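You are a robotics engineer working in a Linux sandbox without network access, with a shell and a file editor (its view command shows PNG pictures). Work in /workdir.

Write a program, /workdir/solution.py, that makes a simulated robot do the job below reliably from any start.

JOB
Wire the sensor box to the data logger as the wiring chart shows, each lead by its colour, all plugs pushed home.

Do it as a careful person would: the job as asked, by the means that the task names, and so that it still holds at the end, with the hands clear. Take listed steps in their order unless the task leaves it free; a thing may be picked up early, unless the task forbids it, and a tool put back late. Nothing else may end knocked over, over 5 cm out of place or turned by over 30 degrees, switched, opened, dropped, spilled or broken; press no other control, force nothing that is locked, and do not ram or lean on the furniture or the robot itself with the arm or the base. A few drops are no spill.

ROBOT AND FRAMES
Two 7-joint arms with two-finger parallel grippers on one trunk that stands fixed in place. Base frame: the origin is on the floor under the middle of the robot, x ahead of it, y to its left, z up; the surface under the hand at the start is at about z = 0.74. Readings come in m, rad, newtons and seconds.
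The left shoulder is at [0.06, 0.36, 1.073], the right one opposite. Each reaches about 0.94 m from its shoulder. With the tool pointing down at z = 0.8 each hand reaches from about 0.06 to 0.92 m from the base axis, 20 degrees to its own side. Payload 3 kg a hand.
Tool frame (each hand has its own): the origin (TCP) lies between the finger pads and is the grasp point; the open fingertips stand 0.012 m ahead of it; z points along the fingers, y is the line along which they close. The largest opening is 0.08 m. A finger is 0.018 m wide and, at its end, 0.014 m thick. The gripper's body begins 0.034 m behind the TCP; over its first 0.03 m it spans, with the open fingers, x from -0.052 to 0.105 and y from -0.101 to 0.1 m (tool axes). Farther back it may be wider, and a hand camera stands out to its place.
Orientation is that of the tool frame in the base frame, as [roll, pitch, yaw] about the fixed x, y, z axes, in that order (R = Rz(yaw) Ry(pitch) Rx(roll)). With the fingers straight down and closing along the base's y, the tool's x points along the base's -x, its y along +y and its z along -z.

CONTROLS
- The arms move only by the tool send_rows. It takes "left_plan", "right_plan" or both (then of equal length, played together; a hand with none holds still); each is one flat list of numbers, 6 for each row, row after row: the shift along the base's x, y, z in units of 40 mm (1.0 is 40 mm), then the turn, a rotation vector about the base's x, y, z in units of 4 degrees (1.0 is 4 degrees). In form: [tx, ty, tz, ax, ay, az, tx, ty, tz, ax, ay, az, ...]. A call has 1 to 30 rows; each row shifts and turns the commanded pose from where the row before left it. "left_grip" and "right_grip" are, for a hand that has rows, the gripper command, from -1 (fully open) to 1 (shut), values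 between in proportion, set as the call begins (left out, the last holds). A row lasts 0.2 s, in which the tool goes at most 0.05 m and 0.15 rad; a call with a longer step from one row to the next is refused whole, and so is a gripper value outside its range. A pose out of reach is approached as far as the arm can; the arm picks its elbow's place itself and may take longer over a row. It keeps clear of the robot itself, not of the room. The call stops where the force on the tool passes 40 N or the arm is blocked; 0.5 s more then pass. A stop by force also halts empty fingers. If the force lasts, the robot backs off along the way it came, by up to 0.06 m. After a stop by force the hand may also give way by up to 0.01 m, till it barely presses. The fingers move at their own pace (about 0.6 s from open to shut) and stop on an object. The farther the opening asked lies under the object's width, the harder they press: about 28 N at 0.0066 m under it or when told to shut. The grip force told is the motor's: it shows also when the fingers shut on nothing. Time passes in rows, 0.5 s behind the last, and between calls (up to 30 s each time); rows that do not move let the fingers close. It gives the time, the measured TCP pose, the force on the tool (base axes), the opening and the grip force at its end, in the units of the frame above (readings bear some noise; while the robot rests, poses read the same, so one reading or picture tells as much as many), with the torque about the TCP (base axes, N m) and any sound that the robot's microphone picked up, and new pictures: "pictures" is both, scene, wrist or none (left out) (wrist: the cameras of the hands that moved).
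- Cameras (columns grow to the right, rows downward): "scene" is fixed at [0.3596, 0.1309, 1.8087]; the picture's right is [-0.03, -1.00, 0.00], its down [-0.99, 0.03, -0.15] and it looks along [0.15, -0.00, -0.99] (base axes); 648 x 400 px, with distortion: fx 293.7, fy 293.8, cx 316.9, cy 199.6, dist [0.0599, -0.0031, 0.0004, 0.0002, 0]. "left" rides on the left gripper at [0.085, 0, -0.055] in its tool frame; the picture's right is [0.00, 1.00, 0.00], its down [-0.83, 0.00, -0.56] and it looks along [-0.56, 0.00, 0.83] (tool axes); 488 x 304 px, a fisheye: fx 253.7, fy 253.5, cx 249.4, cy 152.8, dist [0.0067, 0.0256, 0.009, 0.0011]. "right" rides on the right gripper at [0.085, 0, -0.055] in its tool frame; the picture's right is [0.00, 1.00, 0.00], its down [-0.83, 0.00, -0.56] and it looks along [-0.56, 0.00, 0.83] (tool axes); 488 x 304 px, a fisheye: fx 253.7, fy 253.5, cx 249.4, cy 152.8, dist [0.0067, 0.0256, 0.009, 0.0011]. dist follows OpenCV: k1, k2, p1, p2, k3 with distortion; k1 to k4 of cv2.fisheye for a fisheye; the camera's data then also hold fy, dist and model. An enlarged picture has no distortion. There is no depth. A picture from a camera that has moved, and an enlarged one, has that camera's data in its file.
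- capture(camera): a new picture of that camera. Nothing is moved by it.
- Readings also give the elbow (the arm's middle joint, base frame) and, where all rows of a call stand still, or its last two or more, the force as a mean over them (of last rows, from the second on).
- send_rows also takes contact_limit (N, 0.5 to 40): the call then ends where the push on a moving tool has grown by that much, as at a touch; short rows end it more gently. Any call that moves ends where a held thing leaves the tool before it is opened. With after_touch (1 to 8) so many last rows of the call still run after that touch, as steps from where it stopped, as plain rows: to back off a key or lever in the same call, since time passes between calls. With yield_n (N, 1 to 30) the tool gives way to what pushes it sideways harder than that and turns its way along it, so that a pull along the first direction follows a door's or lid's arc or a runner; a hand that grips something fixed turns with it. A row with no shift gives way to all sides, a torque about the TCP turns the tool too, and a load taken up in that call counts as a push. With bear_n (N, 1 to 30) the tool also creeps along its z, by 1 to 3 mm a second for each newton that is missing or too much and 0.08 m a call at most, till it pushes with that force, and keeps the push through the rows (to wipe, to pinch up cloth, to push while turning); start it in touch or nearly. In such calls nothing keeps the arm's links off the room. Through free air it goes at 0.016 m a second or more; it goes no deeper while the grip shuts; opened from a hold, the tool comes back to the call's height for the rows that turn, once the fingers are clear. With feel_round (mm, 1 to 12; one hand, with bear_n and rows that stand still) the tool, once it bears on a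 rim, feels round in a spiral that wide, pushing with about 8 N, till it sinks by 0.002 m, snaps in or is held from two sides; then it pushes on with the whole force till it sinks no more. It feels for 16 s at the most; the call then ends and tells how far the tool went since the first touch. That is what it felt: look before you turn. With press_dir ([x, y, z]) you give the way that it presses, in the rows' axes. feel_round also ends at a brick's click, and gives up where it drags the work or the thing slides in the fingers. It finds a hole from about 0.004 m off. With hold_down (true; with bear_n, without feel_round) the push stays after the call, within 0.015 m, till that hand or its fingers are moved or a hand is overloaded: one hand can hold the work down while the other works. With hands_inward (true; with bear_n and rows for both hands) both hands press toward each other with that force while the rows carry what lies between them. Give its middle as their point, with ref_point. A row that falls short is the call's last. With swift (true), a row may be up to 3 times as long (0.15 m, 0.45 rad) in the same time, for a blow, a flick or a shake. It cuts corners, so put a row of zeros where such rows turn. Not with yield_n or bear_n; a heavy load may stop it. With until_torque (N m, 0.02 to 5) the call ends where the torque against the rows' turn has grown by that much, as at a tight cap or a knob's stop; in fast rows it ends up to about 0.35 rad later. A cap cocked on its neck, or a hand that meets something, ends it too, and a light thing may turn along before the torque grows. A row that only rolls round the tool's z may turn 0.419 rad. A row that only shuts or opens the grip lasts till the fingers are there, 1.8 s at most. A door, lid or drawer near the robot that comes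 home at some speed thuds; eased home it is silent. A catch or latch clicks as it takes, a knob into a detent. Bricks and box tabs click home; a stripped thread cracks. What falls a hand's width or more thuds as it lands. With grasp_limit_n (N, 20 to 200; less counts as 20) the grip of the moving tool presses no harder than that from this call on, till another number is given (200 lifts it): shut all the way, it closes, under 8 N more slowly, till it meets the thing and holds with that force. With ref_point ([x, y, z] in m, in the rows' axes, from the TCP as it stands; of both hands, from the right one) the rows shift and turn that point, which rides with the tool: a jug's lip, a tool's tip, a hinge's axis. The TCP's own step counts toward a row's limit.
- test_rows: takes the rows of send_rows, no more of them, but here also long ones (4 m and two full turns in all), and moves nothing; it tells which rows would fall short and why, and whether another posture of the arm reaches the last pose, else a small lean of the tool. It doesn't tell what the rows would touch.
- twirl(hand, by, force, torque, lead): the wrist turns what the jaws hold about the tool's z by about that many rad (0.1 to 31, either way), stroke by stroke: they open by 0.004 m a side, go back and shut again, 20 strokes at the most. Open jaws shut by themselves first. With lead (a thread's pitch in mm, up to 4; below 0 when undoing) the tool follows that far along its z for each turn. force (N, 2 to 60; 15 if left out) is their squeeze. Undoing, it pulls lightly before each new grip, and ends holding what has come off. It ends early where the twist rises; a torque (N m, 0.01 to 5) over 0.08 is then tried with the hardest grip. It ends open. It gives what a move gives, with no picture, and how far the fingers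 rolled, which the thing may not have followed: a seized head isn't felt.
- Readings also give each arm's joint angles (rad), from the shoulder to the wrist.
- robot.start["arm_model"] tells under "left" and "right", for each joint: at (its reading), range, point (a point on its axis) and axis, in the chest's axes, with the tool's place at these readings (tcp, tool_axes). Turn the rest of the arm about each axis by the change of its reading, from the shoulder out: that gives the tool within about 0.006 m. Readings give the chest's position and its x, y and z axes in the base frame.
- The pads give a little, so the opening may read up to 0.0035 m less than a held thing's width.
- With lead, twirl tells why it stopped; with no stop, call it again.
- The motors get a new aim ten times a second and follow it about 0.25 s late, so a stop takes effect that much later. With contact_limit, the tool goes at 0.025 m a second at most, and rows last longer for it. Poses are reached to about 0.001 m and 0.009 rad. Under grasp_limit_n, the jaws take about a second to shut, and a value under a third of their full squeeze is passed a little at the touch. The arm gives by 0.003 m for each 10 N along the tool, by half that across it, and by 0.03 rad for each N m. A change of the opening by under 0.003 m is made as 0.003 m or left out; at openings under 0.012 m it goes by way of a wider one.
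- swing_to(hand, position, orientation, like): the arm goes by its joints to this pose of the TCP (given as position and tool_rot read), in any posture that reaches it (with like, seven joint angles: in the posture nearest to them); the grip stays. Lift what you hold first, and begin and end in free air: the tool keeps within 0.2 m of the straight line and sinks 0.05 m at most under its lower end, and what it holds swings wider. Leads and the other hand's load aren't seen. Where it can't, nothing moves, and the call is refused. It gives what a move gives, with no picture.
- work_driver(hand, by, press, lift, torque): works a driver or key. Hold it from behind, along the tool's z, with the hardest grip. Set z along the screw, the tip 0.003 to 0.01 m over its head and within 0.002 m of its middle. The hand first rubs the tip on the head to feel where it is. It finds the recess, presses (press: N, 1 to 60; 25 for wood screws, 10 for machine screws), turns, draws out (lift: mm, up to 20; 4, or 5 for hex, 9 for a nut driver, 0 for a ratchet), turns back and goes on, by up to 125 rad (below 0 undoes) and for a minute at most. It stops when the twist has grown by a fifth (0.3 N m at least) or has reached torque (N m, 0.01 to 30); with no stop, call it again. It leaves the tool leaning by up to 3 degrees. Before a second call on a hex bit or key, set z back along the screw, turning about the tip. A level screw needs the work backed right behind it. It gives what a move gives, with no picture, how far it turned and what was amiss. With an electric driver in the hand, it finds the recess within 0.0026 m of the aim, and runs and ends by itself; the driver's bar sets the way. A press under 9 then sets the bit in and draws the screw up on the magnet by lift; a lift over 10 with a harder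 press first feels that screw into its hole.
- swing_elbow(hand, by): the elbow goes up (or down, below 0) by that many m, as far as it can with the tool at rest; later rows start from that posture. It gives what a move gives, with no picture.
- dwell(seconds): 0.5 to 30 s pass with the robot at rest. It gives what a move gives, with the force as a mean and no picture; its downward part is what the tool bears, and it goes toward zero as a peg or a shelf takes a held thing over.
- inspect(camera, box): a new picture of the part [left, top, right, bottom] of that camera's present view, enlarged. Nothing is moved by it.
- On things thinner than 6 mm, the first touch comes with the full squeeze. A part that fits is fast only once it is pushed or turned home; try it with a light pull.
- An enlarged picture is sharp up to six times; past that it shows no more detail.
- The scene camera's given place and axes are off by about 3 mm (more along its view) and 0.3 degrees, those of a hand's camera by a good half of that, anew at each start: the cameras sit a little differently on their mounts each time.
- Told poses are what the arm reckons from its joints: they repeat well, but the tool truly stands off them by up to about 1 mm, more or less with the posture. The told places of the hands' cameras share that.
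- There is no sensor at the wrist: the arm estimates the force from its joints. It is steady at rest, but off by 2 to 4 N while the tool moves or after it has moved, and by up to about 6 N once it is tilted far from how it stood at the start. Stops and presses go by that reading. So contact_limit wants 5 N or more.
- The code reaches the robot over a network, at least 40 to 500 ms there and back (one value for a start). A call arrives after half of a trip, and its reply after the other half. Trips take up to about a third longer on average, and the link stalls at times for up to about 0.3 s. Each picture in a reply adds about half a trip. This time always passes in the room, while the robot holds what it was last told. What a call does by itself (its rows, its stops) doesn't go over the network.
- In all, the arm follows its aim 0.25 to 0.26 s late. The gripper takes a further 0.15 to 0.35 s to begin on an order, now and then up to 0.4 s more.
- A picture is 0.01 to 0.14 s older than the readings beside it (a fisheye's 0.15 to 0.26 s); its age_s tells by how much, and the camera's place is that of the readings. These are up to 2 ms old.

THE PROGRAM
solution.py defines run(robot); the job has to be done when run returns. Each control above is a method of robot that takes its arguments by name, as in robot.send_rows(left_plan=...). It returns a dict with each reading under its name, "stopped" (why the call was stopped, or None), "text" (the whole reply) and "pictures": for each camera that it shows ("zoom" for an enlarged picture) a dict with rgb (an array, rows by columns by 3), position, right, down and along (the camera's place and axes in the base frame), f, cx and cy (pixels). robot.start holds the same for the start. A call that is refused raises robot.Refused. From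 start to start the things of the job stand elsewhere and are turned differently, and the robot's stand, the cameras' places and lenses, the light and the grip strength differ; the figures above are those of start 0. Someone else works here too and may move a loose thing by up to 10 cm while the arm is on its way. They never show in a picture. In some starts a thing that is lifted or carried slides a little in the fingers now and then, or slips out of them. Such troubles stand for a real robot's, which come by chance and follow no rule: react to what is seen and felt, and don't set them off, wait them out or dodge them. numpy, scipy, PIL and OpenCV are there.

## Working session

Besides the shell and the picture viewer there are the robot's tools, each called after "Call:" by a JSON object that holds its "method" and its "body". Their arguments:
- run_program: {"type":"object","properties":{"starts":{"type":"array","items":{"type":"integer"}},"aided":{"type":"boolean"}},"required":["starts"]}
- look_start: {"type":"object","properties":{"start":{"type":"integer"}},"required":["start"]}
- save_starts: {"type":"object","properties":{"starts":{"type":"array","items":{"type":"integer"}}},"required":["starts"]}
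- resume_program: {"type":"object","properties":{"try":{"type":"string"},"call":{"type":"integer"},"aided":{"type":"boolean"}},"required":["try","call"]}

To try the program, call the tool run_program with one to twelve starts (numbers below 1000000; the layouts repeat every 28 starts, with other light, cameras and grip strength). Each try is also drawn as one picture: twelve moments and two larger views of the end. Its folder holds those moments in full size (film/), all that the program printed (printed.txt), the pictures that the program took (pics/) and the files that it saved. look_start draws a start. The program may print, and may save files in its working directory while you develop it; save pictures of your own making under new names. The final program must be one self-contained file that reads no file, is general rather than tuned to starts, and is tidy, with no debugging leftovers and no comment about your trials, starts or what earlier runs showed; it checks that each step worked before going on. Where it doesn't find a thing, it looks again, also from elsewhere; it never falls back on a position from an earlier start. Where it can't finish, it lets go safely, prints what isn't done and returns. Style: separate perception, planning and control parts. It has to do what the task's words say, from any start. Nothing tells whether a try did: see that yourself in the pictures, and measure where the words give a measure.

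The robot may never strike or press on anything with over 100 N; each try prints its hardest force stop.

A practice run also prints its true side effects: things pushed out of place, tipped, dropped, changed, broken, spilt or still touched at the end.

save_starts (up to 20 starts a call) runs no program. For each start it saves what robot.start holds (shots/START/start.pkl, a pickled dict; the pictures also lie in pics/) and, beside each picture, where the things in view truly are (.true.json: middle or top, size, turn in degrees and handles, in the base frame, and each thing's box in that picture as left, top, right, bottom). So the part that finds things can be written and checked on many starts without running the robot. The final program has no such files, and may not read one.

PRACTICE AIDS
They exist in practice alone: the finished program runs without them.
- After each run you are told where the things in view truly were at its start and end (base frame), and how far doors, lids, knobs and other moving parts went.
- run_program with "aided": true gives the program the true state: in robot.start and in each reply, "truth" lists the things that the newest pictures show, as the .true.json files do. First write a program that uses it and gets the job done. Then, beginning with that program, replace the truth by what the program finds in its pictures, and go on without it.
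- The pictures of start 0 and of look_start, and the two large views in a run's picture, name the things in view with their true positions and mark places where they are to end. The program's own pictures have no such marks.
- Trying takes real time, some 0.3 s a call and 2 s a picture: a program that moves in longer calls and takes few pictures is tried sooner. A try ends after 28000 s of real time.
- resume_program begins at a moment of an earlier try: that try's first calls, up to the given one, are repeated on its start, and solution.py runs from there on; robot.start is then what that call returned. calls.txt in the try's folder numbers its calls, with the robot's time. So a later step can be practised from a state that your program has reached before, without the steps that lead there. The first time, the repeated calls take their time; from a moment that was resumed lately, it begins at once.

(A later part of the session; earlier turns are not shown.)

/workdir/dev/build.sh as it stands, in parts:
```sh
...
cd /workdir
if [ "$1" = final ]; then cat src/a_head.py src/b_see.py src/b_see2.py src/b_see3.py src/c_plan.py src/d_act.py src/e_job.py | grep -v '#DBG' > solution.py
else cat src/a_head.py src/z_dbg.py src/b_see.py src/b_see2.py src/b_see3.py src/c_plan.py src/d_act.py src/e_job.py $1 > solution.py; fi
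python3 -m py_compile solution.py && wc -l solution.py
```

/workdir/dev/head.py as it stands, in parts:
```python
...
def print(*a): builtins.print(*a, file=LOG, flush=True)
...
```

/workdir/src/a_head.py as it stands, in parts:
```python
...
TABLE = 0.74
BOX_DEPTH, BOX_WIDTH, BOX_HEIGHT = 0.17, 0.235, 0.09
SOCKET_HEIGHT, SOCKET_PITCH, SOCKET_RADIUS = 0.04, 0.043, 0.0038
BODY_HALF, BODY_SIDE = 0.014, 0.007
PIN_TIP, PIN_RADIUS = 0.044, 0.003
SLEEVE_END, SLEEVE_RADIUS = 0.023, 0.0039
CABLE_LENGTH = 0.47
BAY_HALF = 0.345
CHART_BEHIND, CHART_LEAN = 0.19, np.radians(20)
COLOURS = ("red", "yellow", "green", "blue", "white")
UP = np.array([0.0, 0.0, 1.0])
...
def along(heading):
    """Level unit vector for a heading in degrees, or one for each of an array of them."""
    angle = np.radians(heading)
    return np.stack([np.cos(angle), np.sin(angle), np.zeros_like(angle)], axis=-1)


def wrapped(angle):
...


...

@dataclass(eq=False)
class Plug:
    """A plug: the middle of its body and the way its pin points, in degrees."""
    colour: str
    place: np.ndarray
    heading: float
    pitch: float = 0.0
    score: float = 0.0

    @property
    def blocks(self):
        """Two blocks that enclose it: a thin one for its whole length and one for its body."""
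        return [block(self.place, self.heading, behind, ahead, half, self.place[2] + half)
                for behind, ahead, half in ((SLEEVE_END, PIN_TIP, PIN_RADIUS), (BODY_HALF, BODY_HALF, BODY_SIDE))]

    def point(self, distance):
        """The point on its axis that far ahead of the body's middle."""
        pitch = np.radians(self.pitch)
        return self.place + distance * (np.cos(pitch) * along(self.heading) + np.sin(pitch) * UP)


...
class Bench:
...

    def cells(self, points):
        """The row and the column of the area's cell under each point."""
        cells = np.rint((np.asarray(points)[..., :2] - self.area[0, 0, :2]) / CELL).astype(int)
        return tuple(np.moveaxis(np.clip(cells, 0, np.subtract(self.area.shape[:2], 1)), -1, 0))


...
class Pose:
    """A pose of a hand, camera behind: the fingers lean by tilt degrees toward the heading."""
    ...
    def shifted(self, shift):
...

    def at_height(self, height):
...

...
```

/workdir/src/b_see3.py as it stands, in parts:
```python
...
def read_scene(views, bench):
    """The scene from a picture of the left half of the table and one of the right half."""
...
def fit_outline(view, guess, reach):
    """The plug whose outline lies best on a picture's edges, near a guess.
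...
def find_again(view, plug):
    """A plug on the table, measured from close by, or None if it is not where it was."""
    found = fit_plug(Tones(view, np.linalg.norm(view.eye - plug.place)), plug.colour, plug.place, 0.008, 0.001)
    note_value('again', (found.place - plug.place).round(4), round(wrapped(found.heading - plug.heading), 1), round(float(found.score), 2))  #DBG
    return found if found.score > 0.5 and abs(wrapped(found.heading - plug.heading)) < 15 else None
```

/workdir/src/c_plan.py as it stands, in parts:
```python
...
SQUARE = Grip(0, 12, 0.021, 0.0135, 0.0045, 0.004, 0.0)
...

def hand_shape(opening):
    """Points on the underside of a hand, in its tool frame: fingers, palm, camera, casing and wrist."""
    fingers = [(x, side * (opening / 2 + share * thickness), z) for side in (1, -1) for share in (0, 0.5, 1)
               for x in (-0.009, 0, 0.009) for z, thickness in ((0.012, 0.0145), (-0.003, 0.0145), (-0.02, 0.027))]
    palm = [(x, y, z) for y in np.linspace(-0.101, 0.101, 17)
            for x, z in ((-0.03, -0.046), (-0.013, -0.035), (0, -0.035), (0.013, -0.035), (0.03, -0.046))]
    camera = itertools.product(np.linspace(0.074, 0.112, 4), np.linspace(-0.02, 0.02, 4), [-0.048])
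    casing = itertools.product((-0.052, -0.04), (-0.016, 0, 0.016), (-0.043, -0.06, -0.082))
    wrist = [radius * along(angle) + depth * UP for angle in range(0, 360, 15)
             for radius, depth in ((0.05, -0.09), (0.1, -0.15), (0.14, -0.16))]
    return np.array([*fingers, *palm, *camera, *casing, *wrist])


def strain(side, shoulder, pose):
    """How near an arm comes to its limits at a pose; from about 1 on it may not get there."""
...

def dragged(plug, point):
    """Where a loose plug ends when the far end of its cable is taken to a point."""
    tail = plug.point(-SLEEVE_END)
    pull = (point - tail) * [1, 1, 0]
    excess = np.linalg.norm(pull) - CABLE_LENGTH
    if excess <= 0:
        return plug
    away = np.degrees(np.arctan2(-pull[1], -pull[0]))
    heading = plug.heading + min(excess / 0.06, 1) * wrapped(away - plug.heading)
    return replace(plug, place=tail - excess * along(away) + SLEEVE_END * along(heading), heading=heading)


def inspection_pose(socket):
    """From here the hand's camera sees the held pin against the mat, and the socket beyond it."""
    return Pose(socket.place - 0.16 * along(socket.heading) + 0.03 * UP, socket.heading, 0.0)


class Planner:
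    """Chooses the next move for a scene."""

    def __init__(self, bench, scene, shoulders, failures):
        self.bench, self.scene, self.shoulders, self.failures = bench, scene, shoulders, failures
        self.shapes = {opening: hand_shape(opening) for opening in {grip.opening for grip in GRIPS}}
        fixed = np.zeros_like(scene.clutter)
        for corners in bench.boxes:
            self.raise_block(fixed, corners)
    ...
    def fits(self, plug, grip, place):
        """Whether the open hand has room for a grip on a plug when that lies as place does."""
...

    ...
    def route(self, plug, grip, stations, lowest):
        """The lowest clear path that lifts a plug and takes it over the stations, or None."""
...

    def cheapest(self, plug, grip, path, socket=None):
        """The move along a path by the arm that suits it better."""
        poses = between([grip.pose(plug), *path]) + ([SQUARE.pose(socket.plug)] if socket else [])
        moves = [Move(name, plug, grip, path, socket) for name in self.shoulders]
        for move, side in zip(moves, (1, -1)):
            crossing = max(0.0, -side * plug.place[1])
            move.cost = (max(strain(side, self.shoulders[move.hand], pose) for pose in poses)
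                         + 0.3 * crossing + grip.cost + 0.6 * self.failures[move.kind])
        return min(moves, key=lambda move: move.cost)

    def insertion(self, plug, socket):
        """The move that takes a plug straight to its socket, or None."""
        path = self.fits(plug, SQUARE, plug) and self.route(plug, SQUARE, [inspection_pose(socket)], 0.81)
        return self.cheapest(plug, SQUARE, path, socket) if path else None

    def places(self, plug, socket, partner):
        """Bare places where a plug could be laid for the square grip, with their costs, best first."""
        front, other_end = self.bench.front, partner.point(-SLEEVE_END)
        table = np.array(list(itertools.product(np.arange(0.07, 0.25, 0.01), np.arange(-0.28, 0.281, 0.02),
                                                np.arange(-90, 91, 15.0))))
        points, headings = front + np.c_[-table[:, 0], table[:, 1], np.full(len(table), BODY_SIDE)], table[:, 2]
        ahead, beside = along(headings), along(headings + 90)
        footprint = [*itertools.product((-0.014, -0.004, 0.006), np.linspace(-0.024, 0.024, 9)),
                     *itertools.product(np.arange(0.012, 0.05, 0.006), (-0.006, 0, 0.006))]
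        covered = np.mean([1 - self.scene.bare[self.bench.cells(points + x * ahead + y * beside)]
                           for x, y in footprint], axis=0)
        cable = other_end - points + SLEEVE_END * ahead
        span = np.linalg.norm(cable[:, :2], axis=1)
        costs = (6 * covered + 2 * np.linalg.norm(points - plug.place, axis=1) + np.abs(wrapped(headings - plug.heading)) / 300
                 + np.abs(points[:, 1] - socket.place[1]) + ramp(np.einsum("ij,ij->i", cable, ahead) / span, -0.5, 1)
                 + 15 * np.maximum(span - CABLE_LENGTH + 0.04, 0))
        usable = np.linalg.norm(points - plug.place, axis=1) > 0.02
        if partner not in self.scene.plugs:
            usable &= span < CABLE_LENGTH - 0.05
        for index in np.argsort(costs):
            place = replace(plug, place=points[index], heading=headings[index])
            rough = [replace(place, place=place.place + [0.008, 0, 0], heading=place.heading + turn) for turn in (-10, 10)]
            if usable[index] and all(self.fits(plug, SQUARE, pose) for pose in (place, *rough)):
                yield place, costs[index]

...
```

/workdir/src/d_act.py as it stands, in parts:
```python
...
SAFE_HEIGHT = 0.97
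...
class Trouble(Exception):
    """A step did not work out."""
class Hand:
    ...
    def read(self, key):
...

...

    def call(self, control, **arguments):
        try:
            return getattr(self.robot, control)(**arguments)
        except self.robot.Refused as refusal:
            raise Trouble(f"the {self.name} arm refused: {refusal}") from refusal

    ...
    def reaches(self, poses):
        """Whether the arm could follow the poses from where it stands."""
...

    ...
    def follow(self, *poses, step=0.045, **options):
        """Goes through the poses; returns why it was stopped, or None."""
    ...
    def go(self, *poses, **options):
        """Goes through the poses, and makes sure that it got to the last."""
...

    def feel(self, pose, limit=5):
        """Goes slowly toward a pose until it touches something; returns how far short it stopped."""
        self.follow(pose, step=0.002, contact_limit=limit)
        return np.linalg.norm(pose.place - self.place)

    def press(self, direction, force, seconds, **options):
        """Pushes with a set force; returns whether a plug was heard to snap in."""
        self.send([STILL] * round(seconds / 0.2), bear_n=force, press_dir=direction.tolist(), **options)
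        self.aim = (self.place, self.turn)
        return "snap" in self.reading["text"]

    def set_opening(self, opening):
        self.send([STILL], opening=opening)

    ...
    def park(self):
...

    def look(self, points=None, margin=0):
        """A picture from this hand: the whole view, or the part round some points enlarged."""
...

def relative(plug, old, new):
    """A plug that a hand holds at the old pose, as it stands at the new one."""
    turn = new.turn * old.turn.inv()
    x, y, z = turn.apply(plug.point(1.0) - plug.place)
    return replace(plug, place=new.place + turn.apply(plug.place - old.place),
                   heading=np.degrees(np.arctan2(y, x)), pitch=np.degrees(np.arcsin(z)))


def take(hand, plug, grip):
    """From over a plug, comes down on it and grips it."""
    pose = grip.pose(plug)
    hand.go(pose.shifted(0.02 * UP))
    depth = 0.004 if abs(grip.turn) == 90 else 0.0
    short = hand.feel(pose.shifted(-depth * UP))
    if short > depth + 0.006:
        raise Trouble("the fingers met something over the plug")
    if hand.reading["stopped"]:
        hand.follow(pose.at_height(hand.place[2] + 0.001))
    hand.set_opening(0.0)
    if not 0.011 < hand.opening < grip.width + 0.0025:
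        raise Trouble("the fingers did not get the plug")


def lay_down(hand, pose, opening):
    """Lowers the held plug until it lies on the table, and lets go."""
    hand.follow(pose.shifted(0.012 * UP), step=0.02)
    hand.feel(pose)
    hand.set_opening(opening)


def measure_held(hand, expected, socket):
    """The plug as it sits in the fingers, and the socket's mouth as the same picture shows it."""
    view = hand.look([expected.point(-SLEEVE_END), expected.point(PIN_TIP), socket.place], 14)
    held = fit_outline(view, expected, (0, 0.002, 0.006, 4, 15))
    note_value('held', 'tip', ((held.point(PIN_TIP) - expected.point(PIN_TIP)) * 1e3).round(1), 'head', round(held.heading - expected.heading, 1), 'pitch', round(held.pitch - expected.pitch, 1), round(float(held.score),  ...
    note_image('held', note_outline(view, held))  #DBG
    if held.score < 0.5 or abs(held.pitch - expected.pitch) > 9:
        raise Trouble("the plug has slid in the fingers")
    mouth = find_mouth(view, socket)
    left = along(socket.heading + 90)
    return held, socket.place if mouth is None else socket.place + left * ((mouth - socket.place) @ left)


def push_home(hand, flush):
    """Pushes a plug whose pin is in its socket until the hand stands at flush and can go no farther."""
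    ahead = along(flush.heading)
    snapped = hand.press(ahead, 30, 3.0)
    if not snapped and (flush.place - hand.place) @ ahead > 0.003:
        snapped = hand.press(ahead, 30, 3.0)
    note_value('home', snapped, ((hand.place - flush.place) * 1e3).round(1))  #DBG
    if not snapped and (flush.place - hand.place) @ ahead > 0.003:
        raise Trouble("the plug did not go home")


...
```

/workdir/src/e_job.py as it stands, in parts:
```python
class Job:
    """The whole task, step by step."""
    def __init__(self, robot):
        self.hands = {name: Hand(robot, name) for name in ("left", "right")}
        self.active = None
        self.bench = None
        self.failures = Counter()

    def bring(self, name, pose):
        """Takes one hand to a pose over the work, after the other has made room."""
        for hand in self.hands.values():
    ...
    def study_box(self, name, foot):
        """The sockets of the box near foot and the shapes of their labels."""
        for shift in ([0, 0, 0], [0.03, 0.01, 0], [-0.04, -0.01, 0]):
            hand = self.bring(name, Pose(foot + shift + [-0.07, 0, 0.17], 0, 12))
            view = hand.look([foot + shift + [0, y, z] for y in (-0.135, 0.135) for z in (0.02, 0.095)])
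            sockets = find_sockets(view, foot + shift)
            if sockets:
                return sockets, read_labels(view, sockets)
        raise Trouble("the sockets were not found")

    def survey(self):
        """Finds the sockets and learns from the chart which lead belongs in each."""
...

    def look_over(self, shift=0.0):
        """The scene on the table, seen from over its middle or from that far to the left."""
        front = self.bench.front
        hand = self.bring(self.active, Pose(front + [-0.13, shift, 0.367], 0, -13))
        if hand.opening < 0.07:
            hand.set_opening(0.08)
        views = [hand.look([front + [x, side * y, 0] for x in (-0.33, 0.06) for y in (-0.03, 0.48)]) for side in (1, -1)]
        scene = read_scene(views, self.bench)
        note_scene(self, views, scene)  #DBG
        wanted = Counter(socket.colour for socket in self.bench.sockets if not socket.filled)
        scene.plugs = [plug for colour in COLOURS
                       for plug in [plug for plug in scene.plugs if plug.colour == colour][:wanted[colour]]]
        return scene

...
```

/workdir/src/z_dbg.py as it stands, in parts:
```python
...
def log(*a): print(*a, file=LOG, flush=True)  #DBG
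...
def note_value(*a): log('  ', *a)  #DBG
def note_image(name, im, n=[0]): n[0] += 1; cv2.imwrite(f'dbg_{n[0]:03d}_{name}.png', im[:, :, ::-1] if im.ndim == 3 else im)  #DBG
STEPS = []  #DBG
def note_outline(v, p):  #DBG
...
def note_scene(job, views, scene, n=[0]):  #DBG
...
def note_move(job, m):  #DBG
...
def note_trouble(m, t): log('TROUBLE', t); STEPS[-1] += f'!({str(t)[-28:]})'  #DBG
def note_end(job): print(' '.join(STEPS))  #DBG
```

```bash
cd /workdir; cp -r src src_016; python3 - <<'EOF'
s=open('src/a_head.py').read()
s=s.replace("CABLE_LENGTH = 0.47\n","CABLE_LENGTH, CABLE_AT_REST = 0.47, 0.454\n")
open('src/a_head.py','w').write(s)

s=open('src/b_see3.py').read()
s=s.replace("""    return found if found.score > 0.5 and abs(wrapped(found.heading - plug.heading)) < 15 else None
""","""    same = np.linalg.norm(found.place - plug.place) < 0.007 and abs(wrapped(found.heading - plug.heading)) < 10
    return found if same and found.score > 0.5 else None


def find_seated(view, socket):
    \"\"\"The plug that sticks in a socket, home or not, or None.\"\"\"
    found = fit_outline(view, replace(socket.plug, place=socket.plug.point(-0.004)), (0.01, 0.001, 0.001, 0, 0))
    note_value('seated', socket.colour, ((found.place - socket.plug.place) * 1e3).round(1), round(float(found.score), 2))  #DBG
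    return found if found.score > 0.3 else None
""")
open('src/b_see3.py','w').write(s)

s=open('src/c_plan.py').read()
a=s.index('def inspection_pose'); b=s.index('class Planner')
s=s[:a]+'''def resting_heading(chords, spans, length):
    """The heading that a plug takes when its springy cable bows away from the boxes over a chord."""
    return chords - np.sign(chords) * 115 * np.sqrt(np.maximum(1 - spans / length, 0))


def inspection_pose(socket):
    """From here the hand's camera sees the held pin against the mat."""
    return Pose(socket.place - 0.16 * along(socket.heading) + 0.03 * UP, socket.heading, 0.0)


def flush_pose(now, held, socket):
    """The pose at which a plug held at the pose now is home, or None if the hand would meet the box first."""
    flush = Pose(now.place, now.heading + socket.heading - held.heading, now.tilt - held.pitch)
    flush = flush.shifted(socket.place - carried(held, now, flush).point(BODY_HALF))
    hand = flush.place + flush.turn.apply(hand_shape(SQUARE.opening))
    inside = ((hand - socket.place) @ along(socket.heading) > -0.002) & (hand[:, 2] < TABLE + BOX_HEIGHT + 0.001)
    return None if inside.any() else flush


'''+s[b:]
s=s.replace('''def dragged(plug, point):''','''def carried(plug, old, new):
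    """A plug that a hand holds at the old pose, as it stands at the new one."""
    turn = new.turn * old.turn.inv()
    x, y, z = turn.apply(plug.point(1.0) - plug.place)
    return replace(plug, place=new.place + turn.apply(plug.place - old.place),
                   heading=np.degrees(np.arctan2(y, x)), pitch=np.degrees(np.arcsin(z)))


def dragged(plug, point):''')
a=s.index('    def places(self'); 
s=s[:a]+'''    def ease(self, plug, socket):
        """The strain of the better arm when it takes a plug to its socket."""
        return min(max(strain(side, shoulder, SQUARE.pose(pose)) for pose in (plug, socket.plug))
                   for side, shoulder in zip((1, -1), self.shoulders.values()))

    def places(self, plug, socket, partner):
        """Places where a plug would stay put and the square grip has room, with their costs, best first."""
        table = np.array(list(itertools.product(np.arange(0.07, 0.26, 0.01), np.arange(-0.3, 0.301, 0.01),
                                                np.arange(-110, 111, 10.0))))
        points = self.bench.front + np.c_[-table[:, 0], table[:, 1], np.full(len(table), BODY_SIDE)]
        headings, ahead, beside = table[:, 2], along(table[:, 2]), along(table[:, 2] + 90)

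        def covered(xs, ys):
            return np.mean([1 - self.scene.bare[self.bench.cells(points + x * ahead + y * beside)]
                            for x in xs for y in ys], axis=0)

        cable = (points - SLEEVE_END * ahead - partner.point(-SLEEVE_END))[:, :2]
        spans, chords = np.linalg.norm(cable, axis=1), np.degrees(np.arctan2(cable[:, 1], cable[:, 0]))
        loose = partner in self.scene.plugs
        length = CABLE_AT_REST if loose else CABLE_AT_REST - 0.03
        now = np.linalg.norm(plug.point(-SLEEVE_END) - partner.point(-SLEEVE_END))
        distances, turns = np.linalg.norm(points - plug.place, axis=1), np.abs(wrapped(headings - plug.heading))
        costs = (2 * covered(np.arange(-0.012, 0.04, 0.006), (-0.005, 0, 0.005)) + 2 * distances + turns / 400
                 + covered((-0.012, -0.004, 0.004), (-0.022, -0.017, -0.012, 0.012, 0.017, 0.022))
                 + np.abs(wrapped(headings - resting_heading(chords, spans, length))) / 80
                 + 6 * np.maximum(min(now, length) - spans, 0) + 6 * np.maximum(spans - CABLE_LENGTH, 0))
        usable = ((distances > 0.02) | (turns > 30)) & (loose | (spans < length))
        for index in np.flatnonzero(usable)[np.argsort(costs[usable])][:3000]:
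            place = replace(plug, place=points[index], heading=headings[index])
            rough = [replace(place, place=place.place + [0.005, 0, 0], heading=place.heading + turn) for turn in (-20, 20)]
            if all(self.fits(plug, SQUARE, pose) for pose in (place, *rough)):
                yield place, costs[index] + np.mean([self.ease(pose, socket) for pose in rough])

    def shift(self, plug, socket, partner, detours=((),)):
        """The move that lays a plug where the square grip has room, by way of one of the detours, or None."""
        grips, moves = self.grips(plug), []
        places = sorted(itertools.islice(self.places(plug, socket, partner), 150 if grips else 0), key=lambda p: p[1])
        for grip, (rank, detour) in itertools.product(grips, enumerate(detours)):
            stations = [grip.pose(replace(plug, place=point + SLEEVE_END * along(plug.heading))) for point in detour]
            for place, cost in itertools.islice((p for p in places if self.fits(plug, grip, p[0])), 4):
                path = self.route(plug, grip, [*stations, grip.pose(place)], 0.79)
                if path:
                    moves.append(self.cheapest(plug, grip, path))
                    moves[-1].cost += cost + 0.1 * rank
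        return cheapest_of(moves)

    def tug(self, plug, socket, stuck):
        """The move that draws a stuck plug into the open by the plug at its cable's other end, or None."""
        tail = stuck.point(-SLEEVE_END)
        side = np.sign(plug.place[1] - stuck.place[1])
        points = [tail + (CABLE_LENGTH + pull) * along(side * angle)
                  for pull in (0.05, 0.08, 0.11) for angle in (115, 125, 105, 135, 145)]
        points = [point for point in points if point[0] > 0.27 and abs(point[1] - self.bench.front[1]) < 0.42]
        useful = [point for point in points if any(grip.cost < 0.7 for grip in self.grips(stuck, dragged(stuck, point)))]
        detours = [[point] for point in useful[:4] or points[-1:]]
        return self.shift(plug, socket, dragged(stuck, detours[0][0]), detours) if detours else None

    def ends(self, colour):
        """For each loose plug of a lead: the plug, its socket and the plug at the cable's other end."""
        plugs = sorted((plug for plug in self.scene.plugs if plug.colour == colour), key=lambda plug: -plug.place[1])
        sockets = [socket for socket in self.bench.sockets if socket.colour == colour]
        if len(plugs) == 1:
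            own, other = sorted(sockets, key=lambda socket: (socket.filled, abs(socket.place[1] - plugs[0].place[1])))
            return [(plugs[0], own, other.plug)]
        return list(zip(plugs, sockets, plugs[::-1]))

    def move_for(self, colour):
        """The next move for one lead, or None."""
        ends = self.ends(colour)
        stuck = [plug for plug, _, _ in ends if not self.grips(plug)]
        free = [end for end in ends if end[0] not in stuck]
        tug = self.tug(*free[0][:2], stuck[0]) if free and stuck else None
        if tug and tug.cost < AWKWARD:
            return tug
        direct = cheapest_of(self.insertion(plug, socket) for plug, socket, _ in free)
        if direct and direct.cost < 1.1:
            return direct
        return cheapest_of([direct and replace(direct, cost=direct.cost + 0.5), *(self.shift(*end) for end in free)])

    def next_move(self, current):
        """The current lead comes first, then one whose sockets overhang no other plug, then the nearest."""
        def rank(colour):
            sockets = [socket for socket in self.bench.sockets if socket.colour == colour]
            overhung = sum(socket.place[0] - plug.place[0] < 0.13 and abs(socket.place[1] - plug.place[1]) < 0.075
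                           for socket in sockets for plug in self.scene.plugs if plug.colour != colour)
            nearest = max((plug.place[0] for plug in self.scene.plugs if plug.colour == colour), default=0)
            return colour != current, not any(socket.filled for socket in sockets), overhung, -nearest

        moves = []
        for move in filter(None, map(self.move_for, sorted(COLOURS, key=rank))):
            if move.cost < AWKWARD:
                return move
            moves.append(move)
        return cheapest_of(moves)
'''
s=s.replace('''def hand_shape(opening):''','''def cheapest_of(moves):
    return min(filter(None, moves), key=lambda move: move.cost, default=None)


def hand_shape(opening):''')
s=s.replace("        return min(moves, key=lambda move: move.cost)\n\n    def insertion","        return cheapest_of(moves)\n\n    def insertion")
s=s.replace("self.cheapest(","self.by_better_arm(").replace("def cheapest(self","def by_better_arm(self")
s=s.replace('''

@dataclass
class Move:''','''
# A move that costs more than this is made only when there is no other.
AWKWARD = 3.0


@dataclass
class Move:''')
open('src/c_plan.py','w').write(s)

s=open('src/d_act.py').read()
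a=s.index('def relative(')
s=s[:a]+'''def take(hand, plug, grip):
    """From over a plug, comes down on it and grips it."""
    pose = grip.pose(plug)
    hand.go(pose.at_height(hand.place[2]))
    hand.go(pose.shifted(0.018 * UP), step=0.005, contact_limit=10)
    depth = 0.004 if abs(grip.turn) == 90 else 0.0
    if hand.feel(pose.shifted(-depth * UP)) > depth + 0.006:
        raise Trouble("the fingers met something over the plug")
    if hand.reading["stopped"]:
        hand.follow(pose.at_height(hand.place[2] + 0.001))
    hand.set_opening(0.0)
    if not 0.011 < hand.opening < grip.width + 0.0025:
        hand.set_opening(grip.opening)
        raise Trouble("the fingers did not get the plug")


def lay_down(hand, pose, opening):
    """Lowers the held plug until it lies on the table, and lets go."""
    if not hand.follow(pose.shifted(0.012 * UP), step=0.005, contact_limit=10):
        hand.feel(pose)
    hand.set_opening(opening)


def measure_held(hand, expected):
    """The plug as it sits in the fingers."""
    view = hand.look([expected.point(-SLEEVE_END), expected.point(PIN_TIP)], 24)
    held = fit_outline(view, expected, (0.007, 0.0015, 0.007, 2, 14))
    note_value('held', 'tip', ((held.point(PIN_TIP) - expected.point(PIN_TIP)) * 1e3).round(1), 'head', round(held.heading - expected.heading, 1), 'pitch', round(held.pitch - expected.pitch, 1), round(float(held.score), 2))  #DBG
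    note_image('held', note_outline(view, held))  #DBG
    if held.score < 0.55:
        raise Trouble("the plug has slid in the fingers")
    return held


def push_home(hand, flush):
    """Pushes a plug whose pin is in its socket, harder each time; returns whether it went home."""
    ahead = along(flush.heading)
    beyond = flush.shifted(0.014 * ahead)
    for limit, step in ((28, 0.0015), (34, 0.001)):
        stopped = hand.follow(beyond, step=max(step, np.linalg.norm(beyond.place - hand.place) / 29), contact_limit=limit)
        snapped = "snap" in hand.reading["text"]
        if not stopped:
            hand.follow(flush)
        note_value('home', snapped, ((hand.place - flush.place) * 1e3).round(1))  #DBG
        if snapped:
            return True
    return (flush.place - hand.place) @ ahead < 0.002


def find_way_in(hand, flush):
    """From before a socket, gets the held pin into it; returns whether it is in."""
    ahead = along(flush.heading)
    if hand.feel(flush.shifted(-0.014 * ahead), 9, 0.003) < 0.009:
        return True
    hand.press(ahead, 12, 1.0, feel_round=6)
    note_value('felt', ((hand.place - flush.place) * 1e3).round(1))  #DBG
    return (flush.place - hand.place) @ ahead < 0.023


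def insert(hand, held, socket):
    """Lines the held plug up with a socket, finds the way in, pushes it home and lets go."""
    flush = flush_pose(hand.pose, held, socket)
    if flush is None:
        raise Trouble("the plug has slid too far in the fingers")
    ahead = along(socket.heading)
    before = flush.shifted(-(PIN_TIP - BODY_HALF + 0.008) * ahead)
    hand.go(before.shifted(0.02 * UP - 0.008 * ahead), before.shifted(-0.005 * ahead), before, step=0.02)
    entered = find_way_in(hand, flush)
    flush = replace(flush, place=hand.place + ahead * ((flush.place - hand.place) @ ahead)) if hand.strayed else flush
    if not (entered and hand.holds and push_home(hand, flush) and hand.holds):
        hand.follow(before.shifted(-0.01 * ahead), step=0.003)
        raise Trouble("the plug did not go home")
    hand.set_opening(SQUARE.opening)
'''
s=s.replace("""    entered = find_way_in(hand, flush)
    flush = replace(flush, place=hand.place + ahead * ((flush.place - hand.place) @ ahead)) if hand.strayed else flush
    if not (entered and hand.holds and push_home(hand, flush) and hand.holds):
        hand.follow(before.shifted(-0.01 * ahead), step=0.003)
""","""    if not (find_way_in(hand, flush) and hand.holds and push_home(hand, flush) and hand.holds):
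        hand.follow(in_line(hand, before).shifted(-0.01 * ahead), step=0.003)
""")
s=s.replace('''def push_home(hand, flush):
    """Pushes a plug whose pin is in its socket, harder each time; returns whether it went home."""
    ahead = along(flush.heading)
''','''def in_line(hand, pose):
    """The pose moved sideways, so that the hand gets there by going straight along its heading."""
    ahead = along(pose.heading)
    return replace(pose, place=hand.aim[0] + ahead * ((pose.place - hand.aim[0]) @ ahead))


def push_home(hand, flush):
    """Pushes a plug whose pin is in its socket, harder each time; returns whether it went home."""
    ahead, flush = along(flush.heading), in_line(hand, flush)
''')
s=s.replace('''    def feel(self, pose, limit=5):
        """Goes slowly toward a pose until it touches something; returns how far short it stopped."""
        self.follow(pose, step=0.002, contact_limit=limit)''','''    def feel(self, pose, limit=5, step=0.002):
        """Goes slowly toward a pose until it touches something; returns how far short it stopped."""
        self.follow(pose, step=step, contact_limit=limit)''')
s=s.replace('''        """Pushes with a set force; returns whether a plug was heard to snap in."""
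''','''        """Pushes with a set force."""
''').replace('''        return "snap" in self.reading["text"]

    def set_opening''','''
    def set_opening''')
s=s.replace('''    def call(self, control''','''    @property
    def holds(self):
        return self.read("grasp_force") > 5 and self.opening > 0.003

    def call(self, control''')
open('src/d_act.py','w').write(s)

s=open('src/e_job.py').read()
a=s.index('    def look_over(')
s=s[:a]+'''    def look_from(self, shift):
        """The scene on the table, seen from over its middle or from that far to the left."""
        front = self.bench.front
        name = self.active if shift == 0 else "left" if shift > 0 else "right"
        hand = self.bring(name, Pose(front + [-0.13, shift, 0.367], 0, -13))
        views = [hand.look([front + [x, side * y, 0] for x in (-0.33, 0.06) for y in (-0.03, 0.48)]) for side in (1, -1)]
        scene = read_scene(views, self.bench)
        note_scene(self, views, scene)  #DBG
        wanted = Counter(socket.colour for socket in self.bench.empty)
        scene.plugs = [plug for colour in COLOURS
                       for plug in [plug for plug in scene.plugs if plug.colour == colour][:wanted[colour]]]
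        return scene

    def choose_move(self):
        """The next move; looks from other places too when the first picture shows none."""
        shoulders = {name: hand.shoulder for name, hand in self.hands.items()}
        for shift in (0.0, 0.16, -0.16):
            move = Planner(self.bench, self.look_from(shift), shoulders, self.failures).next_move(self.current)
            note_move(self, move)  #DBG
            if move:
                return move
        raise Trouble("no loose plug was found within reach")

    def make(self, move):
        """Carries out one move; a plug that cannot be seated goes back to where it lay."""
        grip, plug = move.grip, move.plug
        start = grip.pose(plug)
        hand = self.bring(move.hand, start.at_height(SAFE_HEIGHT))
        if not hand.reaches([start, *move.path] + ([SQUARE.pose(move.socket.plug)] if move.socket else [])):
            raise Trouble("the arm cannot follow the path")
        hand.go(start.shifted(0.065 * UP), opening=grip.opening)
        plug = find_again(hand.look([plug.point(-0.03), plug.point(0.05)], 35), plug)
        if plug is None:
            raise Trouble("the plug is no longer there")
        take(hand, plug, grip)
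        taken = hand.pose
        try:
            hand.go(*move.path[:-1], step=0.025)
            if move.socket is None:
                lay_down(hand, move.path[-1].at_height(taken.place[2]), grip.opening)
            else:
                hand.go(move.path[-1], step=0.025)
                insert(hand, measure_held(hand, carried(plug, taken, hand.pose)), move.socket)
                move.socket.filled = True
        finally:
            if hand.holds:
                height = max(move.path[0].place[2], 0.88)
                hand.follow(hand.pose.at_height(height), taken.at_height(height), taken.shifted(0.05 * UP), step=0.025)
                lay_down(hand, taken, grip.opening)

    def wire(self):
        """Takes every loose plug to its socket."""
        while self.bench.empty:
            if self.moves_left == 0:
                raise Trouble("the plugs would not go in")
            self.moves_left -= 1
            move = self.choose_move()
            self.current = move.plug.colour
            try:
                self.make(move)
            except Trouble as trouble:
                note_trouble(move, trouble)  #DBG
                self.failures[move.kind] += 1

    def check(self):
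        """Looks at every plug from close by and pushes those that stand out; returns the sockets that were amiss."""
        amiss = []
        for name, row in zip(self.hands, self.bench.rows):
            foot = row[2].place - SOCKET_HEIGHT * UP
            view = self.bring(name, facing(foot)).look([foot + [x, y, SOCKET_HEIGHT] for x in (-0.05, 0.01)
                                                        for y in (-0.11, 0.11)])
            note_pickle('check', (view.__dict__, [s.__dict__ for s in row]))  #DBG
            for socket in row:
                plug = find_seated(view, socket)
                socket.filled = plug is not None
                if plug is None or (socket.plug.place - plug.place) @ along(socket.heading) > 0.0025:
                    amiss.append(socket)
                    if plug:
                        self.reseat(name, plug, socket)
        return amiss

    def reseat(self, name, plug, socket):
        """Takes a plug that sticks out of its socket and pushes it home."""
        note_step('reseat')  #DBG
        hand = self.bring(name, SQUARE.pose(plug).at_height(SAFE_HEIGHT))
        hand.go(SQUARE.pose(plug).shifted(0.065 * UP), opening=SQUARE.opening)
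        take(hand, plug, SQUARE)
        push_home(hand, SQUARE.pose(socket.plug))
        hand.set_opening(SQUARE.opening)

    def do(self):
        self.survey()
        for _ in range(4):
            self.wire()
            amiss = self.check()
            if not amiss:
                return
        raise Trouble("not home: " + ", ".join(f"a {socket.colour} plug" for socket in amiss))

    def withdraw(self):
        """Takes the working hand away from the work."""
        if self.active:
            self.hands[self.active].park()


def run(robot):
    job = Job(robot)
    for step in (job.do, job.withdraw):
        try:
            step()
        except Trouble as trouble:
            print("Not done:", trouble)
    if job.bench and job.bench.empty:
        print("Not plugged in:", ", ".join(socket.colour or "unknown" for socket in job.bench.empty))
    note_end(job)  #DBG
'''
s=s.replace("        self.failures = Counter()\n","        self.failures = Counter()\n        self.current = None\n        self.moves_left = 45\n")
s=s.replace("Pose(foot + shift + [-0.07, 0, 0.17], 0, 12)","facing(foot + shift)")
open('src/e_job.py','w').write(s)

s=open('src/c_plan.py').read()
s=s.replace('''def inspection_pose(socket):''','''def facing(foot):
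    """From here the hand's camera sees the front of the box whose lower front edge has its middle at foot."""
    return Pose(foot + [-0.07, 0, 0.17], 0, 12)


def inspection_pose(socket):''')
open('src/c_plan.py','w').write(s)
s=open('src/a_head.py').read()
s=s.replace('''    def cells(self, points):''','''    @property
    def empty(self):
        return [socket for socket in self.sockets if not socket.filled]

    def cells(self, points):''')
open('src/a_head.py','w').write(s)
s=open('src/z_dbg.py').read()
s+='''def note_step(s): log('STEP', s); STEPS.append(s)  #DBG
def note_pickle(name, d, n=[0]):  #DBG
    import pickle  #DBG
    n[0] += 1; pickle.dump(d, open(f'{name}{n[0]:02d}.pkl', 'wb'))  #DBG
'''
open('src/z_dbg.py','w').write(s)
EOF
dev/build.sh; time python3 dev/t_plan.py 0 10 22 3 5 9
```

```text
1274 solution.py
0 11 10 0.4s g(56,-299,-87)R g180/12 n4 z0.79->(188,-204,-60) c1.0
10 10 10 0.4s r(31,-243,-89)L g90/28 n4 z0.88->(187,-230,-90) c1.5 | g(71,239,89)R g-90/12 n4 z0.88->(193,240,90) c0.9
22 10 10 0.5s r(15,-330,-94)R g90/28 n4 z0.92->(103,-186,-30) c2.6 | g(29,-207,-84)R g90/28 n4 z0.88->(103,-186,-30) c1.7 | w(128,-247,-89)R in z0.81 c0.7
3 10 10 0.4s r(112,252,98)L g-52/12 n4 z0.92->(192,220,60) c1.2 | g(69,-251,-85)R g128/12 n4 z0.88->(121,-222,-70) c0.6
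5 10 10 0.3s g(76,-238,-90)R g128/12 n4 z0.79->(141,-222,-70) c0.7
9 10 10 1.0s g(59,214,88)R g-90/22 n3 z0.79->(225,198,110) c1.0 | w(157,-224,-91)L g0/12 n4 z0.92->(232,-196,-70) c0.9
real	0m9.208s
user	0m8.987s
sys	0m0.234s
```

Call:
{"method": "run_program", "body": {"starts": [22,3,10,5]}}

```text
start 22: the program ran to its end; ended at 390 s after 227 calls; force stops 0; side effects: none; picture: runs/017_start22/film.png
truly, at the start (base frame, m): red lead middle [0.728, -0.093, 0.745]; red plug middle [0.717, 0.166, 0.747], turned -172.0 degrees; red plug middle [0.721, -0.353, 0.747], turned -5.0 degrees; yellow lead middle [0.489, 0.017, 0.743]; yellow plug middle [0.498, 0.275, 0.747], turned -93.0 degrees; yellow plug middle [0.481, -0.241, 0.747], turned -88.0 degrees; white lead middle [0.605, -0.011, 0.743]; white plug middle [0.602, 0.247, 0.747], turned -70.0 degrees; white plug middle [0.608, -0.27, 0.747], turned -86.0 degrees; green lead middle [0.683, 0.026, 0.743]; green plug middle [0.667, 0.281, 0.747], turned -81.0 degrees; green plug middle [0.708, -0.229, 0.747], turned -88.0 degrees; blue lead middle [0.544, -0.039, 0.743]; blue plug middle [0.547, 0.22, 0.747], turned -83.0 degrees; blue plug middle [0.542, -0.297, 0.747], turned -85.0 degrees; dropping funnel middle [0.58, 0.369, 0.808], turned 180.0 degrees
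truly, at the end (base frame, m): red lead middle [0.606, -0.079, 0.752]; red plug middle [0.709, 0.099, 0.747], turned 144.0 degrees; red plug middle [0.731, -0.146, 0.78], turned 90.0 degrees; yellow lead middle [0.603, 0.062, 0.756]; yellow plug middle [0.731, 0.169, 0.78], turned 113.0 degrees; yellow plug middle [0.731, -0.06, 0.78], turned -124.0 degrees; white lead middle [0.63, -0.052, 0.761]; white plug middle [0.731, 0.126, 0.78], turned 100.0 degrees; white plug middle [0.731, -0.232, 0.78], turned -114.0 degrees; green lead middle [0.678, 0.024, 0.743]; green plug middle [0.667, 0.281, 0.747], turned -69.0 degrees; green plug middle [0.709, -0.232, 0.747], turned -86.0 degrees; blue lead middle [0.601, -0.065, 0.758]; blue plug middle [0.731, 0.04, 0.78], turned -47.0 degrees; blue plug middle [0.731, -0.189, 0.78], turned 24.0 degrees; long roller middle [0.499, -0.497, 0.758], turned -90.0 degrees
Not done: no loose plug was found within reach
Not plugged in: red, green, green
Y!(the plug did not go home) Y Y W W B B none none r90 r52 R none none none

start 3: the program ran to its end; ended at 407 s after 249 calls; force stops 0; side effects: none; picture: runs/017_start3/film.png
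truly, at the start (base frame, m): red lead middle [0.614, 0.107, 0.743]; red plug middle [0.571, 0.353, 0.747], turned -82.0 degrees; red plug middle [0.667, -0.137, 0.747], turned -139.0 degrees; yellow lead middle [0.42, 0.1, 0.743]; yellow plug middle [0.412, 0.359, 0.747], turned -90.0 degrees; yellow plug middle [0.428, -0.158, 0.747], turned -84.0 degrees; white lead middle [0.528, 0.09, 0.743]; white plug middle [0.523, 0.348, 0.747], turned -69.0 degrees; white plug middle [0.533, -0.169, 0.747], turned -86.0 degrees; green lead middle [0.644, 0.081, 0.743]; green plug middle [0.66, 0.338, 0.747], turned -87.0 degrees; green plug middle [0.617, -0.172, 0.747], turned -107.0 degrees; blue lead middle [0.462, 0.112, 0.743]; blue plug middle [0.46, 0.371, 0.747], turned -82.0 degrees; blue plug middle [0.465, -0.146, 0.747], turned -84.0 degrees; coil condenser middle [0.65, 0.473, 0.819], turned -180.0 degrees
truly, at the end (base frame, m): red lead middle [0.582, 0.137, 0.758]; red plug middle [0.681, 0.312, 0.78], turned 12.0 degrees; red plug middle [0.681, -0.046, 0.78], turned 147.0 degrees; yellow lead middle [0.551, 0.159, 0.759]; yellow plug middle [0.681, 0.269, 0.78], turned 163.0 degrees; yellow plug middle [0.681, 0.04, 0.78], turned 58.0 degrees; white lead middle [0.58, 0.05, 0.761]; white plug middle [0.681, 0.226, 0.78], turned 7.0 degrees; white plug middle [0.681, -0.132, 0.78], turned -76.0 degrees; green lead middle [0.589, 0.125, 0.748]; green plug middle [0.66, 0.342, 0.747], turned -28.0 degrees; green plug middle [0.681, -0.003, 0.78], turned -38.0 degrees; blue lead middle [0.551, 0.032, 0.758]; blue plug middle [0.681, 0.14, 0.78], turned -171.0 degrees; blue plug middle [0.681, -0.089, 0.78], turned -121.0 degrees; dropping funnel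 middle [0.53, 0.469, 0.808], turned -180.0 degrees
Not done: no loose plug was found within reach
Not plugged in: green
r52 R r52 R g128 G W W B B Y Y none none none

start 10: the program ran to its end; ended at 326 s after 201 calls; force stops 0; side effects: none; picture: runs/017_start10/film.png
truly, at the start (base frame, m): red lead middle [0.502, -0.05, 0.743]; red plug middle [0.501, 0.209, 0.747], turned -93.0 degrees; red plug middle [0.503, -0.308, 0.747], turned -86.0 degrees; yellow lead middle [0.277, -0.103, 0.743]; yellow plug middle [0.288, 0.155, 0.747], turned -94.0 degrees; yellow plug middle [0.266, -0.362, 0.747], turned -88.0 degrees; white lead middle [0.399, -0.084, 0.743]; white plug middle [0.4, 0.174, 0.747], turned -70.0 degrees; white plug middle [0.399, -0.343, 0.747], turned -87.0 degrees; green lead middle [0.458, -0.067, 0.743]; green plug middle [0.463, 0.191, 0.747], turned -78.0 degrees; green plug middle [0.453, -0.325, 0.747], turned -84.0 degrees; blue lead middle [0.309, -0.02, 0.743]; blue plug middle [0.302, 0.238, 0.747], turned -81.0 degrees; blue plug middle [0.317, -0.279, 0.747], turned -83.0 degrees; long roller middle [0.419, -0.427, 0.758], turned -90.0 degrees
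truly, at the end (base frame, m): red lead middle [0.502, -0.05, 0.743]; red plug middle [0.501, 0.209, 0.747], turned -93.0 degrees; red plug middle [0.503, -0.308, 0.747], turned -86.0 degrees; yellow lead middle [0.402, 0.01, 0.757]; yellow plug middle [0.531, 0.119, 0.78], turned 9.0 degrees; yellow plug middle [0.531, -0.11, 0.78], turned 120.0 degrees; white lead middle [0.429, -0.1, 0.763]; white plug middle [0.531, 0.076, 0.78], turned 75.0 degrees; white plug middle [0.531, -0.282, 0.78], turned -22.0 degrees; green lead middle [0.405, -0.007, 0.749]; green plug middle [0.473, 0.213, 0.747], turned -47.0 degrees; green plug middle [0.531, -0.153, 0.78], turned 49.0 degrees; blue lead middle [0.402, -0.114, 0.758]; blue plug middle [0.531, -0.01, 0.78], turned 29.0 degrees; blue plug middle [0.531, -0.239, 0.78], turned 32.0 degrees; glass kettle middle [0.503, 0.575, 0.81], turned -90.0 degrees
Not done: no loose plug was found within reach
Not plugged in: red, green, red
g52 G Y Y r90!(e arm cannot follow the path) r90!(e arm cannot follow the path) r90!(e arm cannot follow the path) r90!(e arm cannot follow the path) W W B B none none none

start 5: the program ran to its end; ended at 630 s after 380 calls; force stops 1, the hardest at 42 N; side effects: none; picture: runs/017_start5/film.png
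truly, at the start (base frame, m): red lead middle [0.564, 0.053, 0.743]; red plug middle [0.557, 0.311, 0.747], turned -91.0 degrees; red plug middle [0.57, -0.206, 0.747], turned -85.0 degrees; yellow lead middle [0.442, 0.084, 0.743]; yellow plug middle [0.44, 0.342, 0.747], turned -91.0 degrees; yellow plug middle [0.443, -0.175, 0.747], turned -86.0 degrees; white lead middle [0.519, 0.075, 0.743]; white plug middle [0.523, 0.334, 0.747], turned -71.0 degrees; white plug middle [0.514, -0.183, 0.747], turned -88.0 degrees; green lead middle [0.611, 0.101, 0.743]; green plug middle [0.615, 0.359, 0.747], turned -78.0 degrees; green plug middle [0.608, -0.158, 0.747], turned -83.0 degrees; blue lead middle [0.484, 0.061, 0.743]; blue plug middle [0.491, 0.319, 0.747], turned -84.0 degrees; blue plug middle [0.477, -0.197, 0.747], turned -86.0 degrees; dropping funnel middle [0.53, 0.469, 0.808], turned 180.0 degrees
truly, at the end (base frame, m): red lead middle [0.583, 0.133, 0.756]; red plug middle [0.681, 0.312, 0.78], turned 35.0 degrees; red plug middle [0.681, -0.046, 0.78], turned 176.0 degrees; yellow lead middle [0.551, 0.159, 0.758]; yellow plug middle [0.681, 0.269, 0.78], turned -6.0 degrees; yellow plug middle [0.681, 0.04, 0.78], turned -166.0 degrees; white lead middle [0.58, 0.052, 0.759]; white plug middle [0.681, 0.226, 0.78], turned 48.0 degrees; white plug middle [0.681, -0.132, 0.78], turned 141.0 degrees; green lead middle [0.565, 0.104, 0.756]; green plug middle [0.681, 0.183, 0.78], turned 52.0 degrees; green plug middle [0.681, -0.003, 0.78], turned 129.0 degrees; blue lead middle [0.551, 0.032, 0.757]; blue plug middle [0.681, 0.14, 0.78], turned 10.0 degrees; blue plug middle [0.681, -0.089, 0.78], turned 163.0 degrees; dropping funnel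 middle [0.53, 0.469, 0.808], turned 180.0 degrees
Not done: not home: a yellow plug, a red plug
g90 g52 G G R R W w128!(the plug is no longer there) w90 W B B Y Y reseat reseat reseat reseat reseat reseat reseat
```

```bash
cd /workdir; cat > dev/lg.sh <<'EOF'
#!/bin/bash
grep -v ' rows \| swing \|   test \|   mount\|   boxes\|   sockets\|   chart' runs/$1/log.txt | cut -c1-${2:-200}
EOF
chmod +x dev/lg.sh; dev/lg.sh 017_start22 | grep -v 'again'; echo; dev/lg.sh 017_start5 | grep 'seated\|home\|felt\|STEP'| head -60
```

```text
SCENE 1 b(193,-276,-90)0.95 b(190,221,89)0.92 g(29,-208,-83)0.85 g(68,282,95)0.81 r(17,167,98)0.91 r(14,-331,-95)0.83 w(128,-248,-89)0.95 w(134,249,90)0.85 y(254,-220,-91)0.96 y(239,277,88)0.94
MOVE y(254,-220,-91)L insert [(254, -216, 810, -91), (161, -50, 810, 0), (161, -50, 810, 0)] cost 0.4
   held tip [-0.   0.1  0.5] head -0.4 pitch 0.5 0.8
   home False [-7.5 -0.1  1.1]
   home False [-5.3 -0.1  1. ]
TROUBLE the plug did not go home
SCENE 2 b(195,-275,-90)0.94 b(191,225,89)0.91 g(31,-207,-84)0.83 g(67,286,95)0.82 r(17,170,97)0.93 r(16,-331,-95)0.84 w(130,-248,-90)0.94 w(134,253,90)0.86 y(256,-221,-97)0.96 y(239,270,86)0.95
MOVE y(256,-221,-97)L insert [(256, -217, 810, -97), (161, -50, 810, 0), (161, -50, 810, 0)] cost 1.0
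   held tip [0.4 0.8 2.7] head 0.0 pitch 4.1 0.78
   home True [ 2.2 -0.4  0.1]
SCENE 3 b(195,-275,-90)0.95 b(191,222,90)0.95 g(32,-207,-83)0.83 g(68,282,95)0.82 r(18,167,97)0.94 r(17,-330,-94)0.84 w(130,-247,-89)0.94 w(135,249,90)0.85 y(238,291,67)0.90
MOVE y(238,291,67)L insert [(240, 287, 810, 67), (159, 179, 810, 0), (159, 179, 810, 0)] cost 0.7
   held tip [1.  0.5 0.6] head 0.8 pitch 0.8 0.77
   home True [ 0.5 -0.8  0.7]
SCENE 4 b(194,-276,-90)0.95 b(191,222,90)0.92 g(69,282,95)0.83 g(31,-208,-83)0.82 r(16,-331,-94)0.85 r(18,166,97)0.55 w(129,-248,-89)0.95 w(135,249,90)0.87
MOVE w(129,-248,-89)R insert [(130, -244, 810, -89), (161, -222, 810, 0), (161, -222, 810, 0)] cost 0.7
   held tip [0.2 0.3 0.1] head 0.0 pitch 0.9 0.73
   home True [ 1.1  0.1 -0.8]
SCENE 5 b(193,-276,-91)0.95 b(191,218,89)0.93 g(70,278,95)0.81 r(14,-331,-94)0.84 r(19,164,98)0.61 w(145,199,81)0.86
MOVE w(145,199,81)L insert [(145, 195, 810, 81), (159, 136, 810, 0), (159, 136, 810, 0)] cost 0.6
   held tip [-0.1  0.7  0.6] head 0.5 pitch 0.5 0.71
   home True [-0.5 -0.2  0.8]
SCENE 6 b(194,-276,-90)0.95 b(191,222,90)0.92 g(68,282,95)0.84 r(15,-332,-94)0.83
MOVE b(191,222,90)R insert [(191, 217, 810, 90), (159, 49, 810, 0), (159, 49, 810, 0)] cost 0.3
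   held tip [ 4.5  0.3 -1.5] head 0.7 pitch 0.9 0.69
   home True [-0.5  1.8 -0.8]
SCENE 7 b(192,-280,-70)0.96 g(68,281,94)0.83 r(14,-331,-95)0.84
MOVE b(192,-280,-70)R insert [(194, -275, 810, -70), (161, -179, 810, 0), (161, -179, 810, 0)] cost 0.1
   held tip [0.4 0.6 1.9] head 0.0 pitch 3.2 0.72
   home True [ 0.3  0.4 -0.4]
SCENE 8 g(68,283,95)0.82 r(13,-333,-94)0.83
MOVE none
SCENE 9 g(68,283,94)0.88 r(16,-328,-94)0.83 r(17,166,97)0.70
MOVE none
SCENE 10 g(67,282,94)0.79 g(29,-207,-83)0.60 r(14,-332,-95)0.89
MOVE r(14,-332,-95)R g90/28 [(21, -331, 790, -95), (127, -210, 790, -90), (127, -210, 764, -90)] cost 1.7
SCENE 11 g(68,282,94)0.83 r(133,-238,-131)0.92 r(19,224,96)0.87
MOVE r(133,-238,-131)R g52/12 [(133, -236, 880, -131), (277, -340, 880, -131), (172, -220, 880, -60), (172, -220, 758, -60)] cost 1.4
SCENE 12 g(67,281,95)0.81 r(175,-231,-26)0.96 r(54,80,93)0.94
MOVE r(175,-231,-26)R insert [(179, -229, 810, -26), (161, -136, 810, 0), (161, -136, 810, 0)] cost 0.0
   held tip [ 0.   0.1 -0. ] head -0.4 pitch 0.4 0.78
   home True [1.6 0.1 0.6]
SCENE 13 g(69,283,94)0.81 r(33,101,53)0.87
MOVE none
SCENE 14 g(68,282,95)0.88 r(33,101,52)0.75
MOVE none
SCENE 15 g(66,287,94)0.81 g(30,-211,-76)0.58 r(31,105,53)0.85
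MOVE none

   home True [ 2.4  0.1 -0.5]
   home True [-0.8 -1.  -0.4]
   home True [ 0.2 -1.   0.2]
   felt [-9.4  0.1  1.6]
   home True [ 1.9 -0.3 -1.1]
   home True [ 1.5 -0.7  0.2]
   home True [3.1 0.5 0.3]
   felt [-11.1  -0.9   0.7]
   home True [-0.7 -0.   0.2]
   home True [2.5 0.2 0.3]
   home True [-0.1 -1.9  0.3]
   home True [ 5.1 -0.  -0.5]
   seated red [-1.2 -0.8  0.9] 0.61
   seated yellow [-1.2 -0.4  0.7] 0.61
   seated white [-1.8  0.   1.4] 0.61
   seated green [-1.4  0.4  0.8] 0.59
   seated blue [-1.2  0.6  0.7] 0.55
   seated yellow [-2.7 -0.6  0.5] 0.68
STEP reseat
   home False [-2.5 -0.7  0.3]
   home False [ 0.4 -0.7 -0.5]
   seated green [-2.4 -0.1 -0.2] 0.67
   seated red [-3.4  0.3  1.8] 0.74
STEP reseat
   home False [-3.4 -1.1  0.2]
   home False [ 4.9 -0.9 -1.7]
   seated blue [-2.8  0.7  0.6] 0.66
STEP reseat
   home False [-2.3 -1.  -0.3]
   home False [ 4.6 -1.2 -2. ]
   seated white [-2.4  1.4  0.3] 0.71
   seated red [-0.8 -0.5  1.6] 0.61
   seated yellow [-0.8 -0.2  1.5] 0.61
   seated white [-1.1  0.2  1.8] 0.61
   seated green [-0.9  0.4  1.4] 0.59
   seated blue [-0.8  0.6  1.3] 0.56
   seated yellow [-2.   0.6  1.5] 0.68
   seated green [-1.6  0.   1.2] 0.67
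   seated red [-4.5  0.7  5.1] 0.72
STEP reseat
   home False [-1.4 -1.3 -0.3]
   home False [ 1.8 -1.1 -1.2]
   seated blue [-1.7  0.9  0.7] 0.66
   seated white [-1.5  1.1  1. ] 0.7
   seated red [-0.9 -0.3  1.1] 0.61
   seated yellow [-0.9  0.1  0.9] 0.61
   seated white [-1.3  0.5  1.3] 0.61
   seated green [-0.8  0.8  0.8] 0.59
   seated blue [-0.8  1.   0.9] 0.56
   seated yellow [-2.   0.1  1.4] 0.69
   seated green [-1.7  0.3  0.6] 0.67
   seated red [-4.1  0.8  4. ] 0.73
STEP reseat
   home False [-3.7 -1.4  0.1]
   home False [-3.3 -1.6 -0. ]
   seated blue [-1.9  1.1  0.7] 0.66
   seated white [-1.5  1.4  0.4] 0.7
   seated red [-0.4 -0.1  2.1] 0.6
   seated yellow [0.  0.3 1.4] 0.6
   seated white [-1.1  0.6  2.7] 0.6
```

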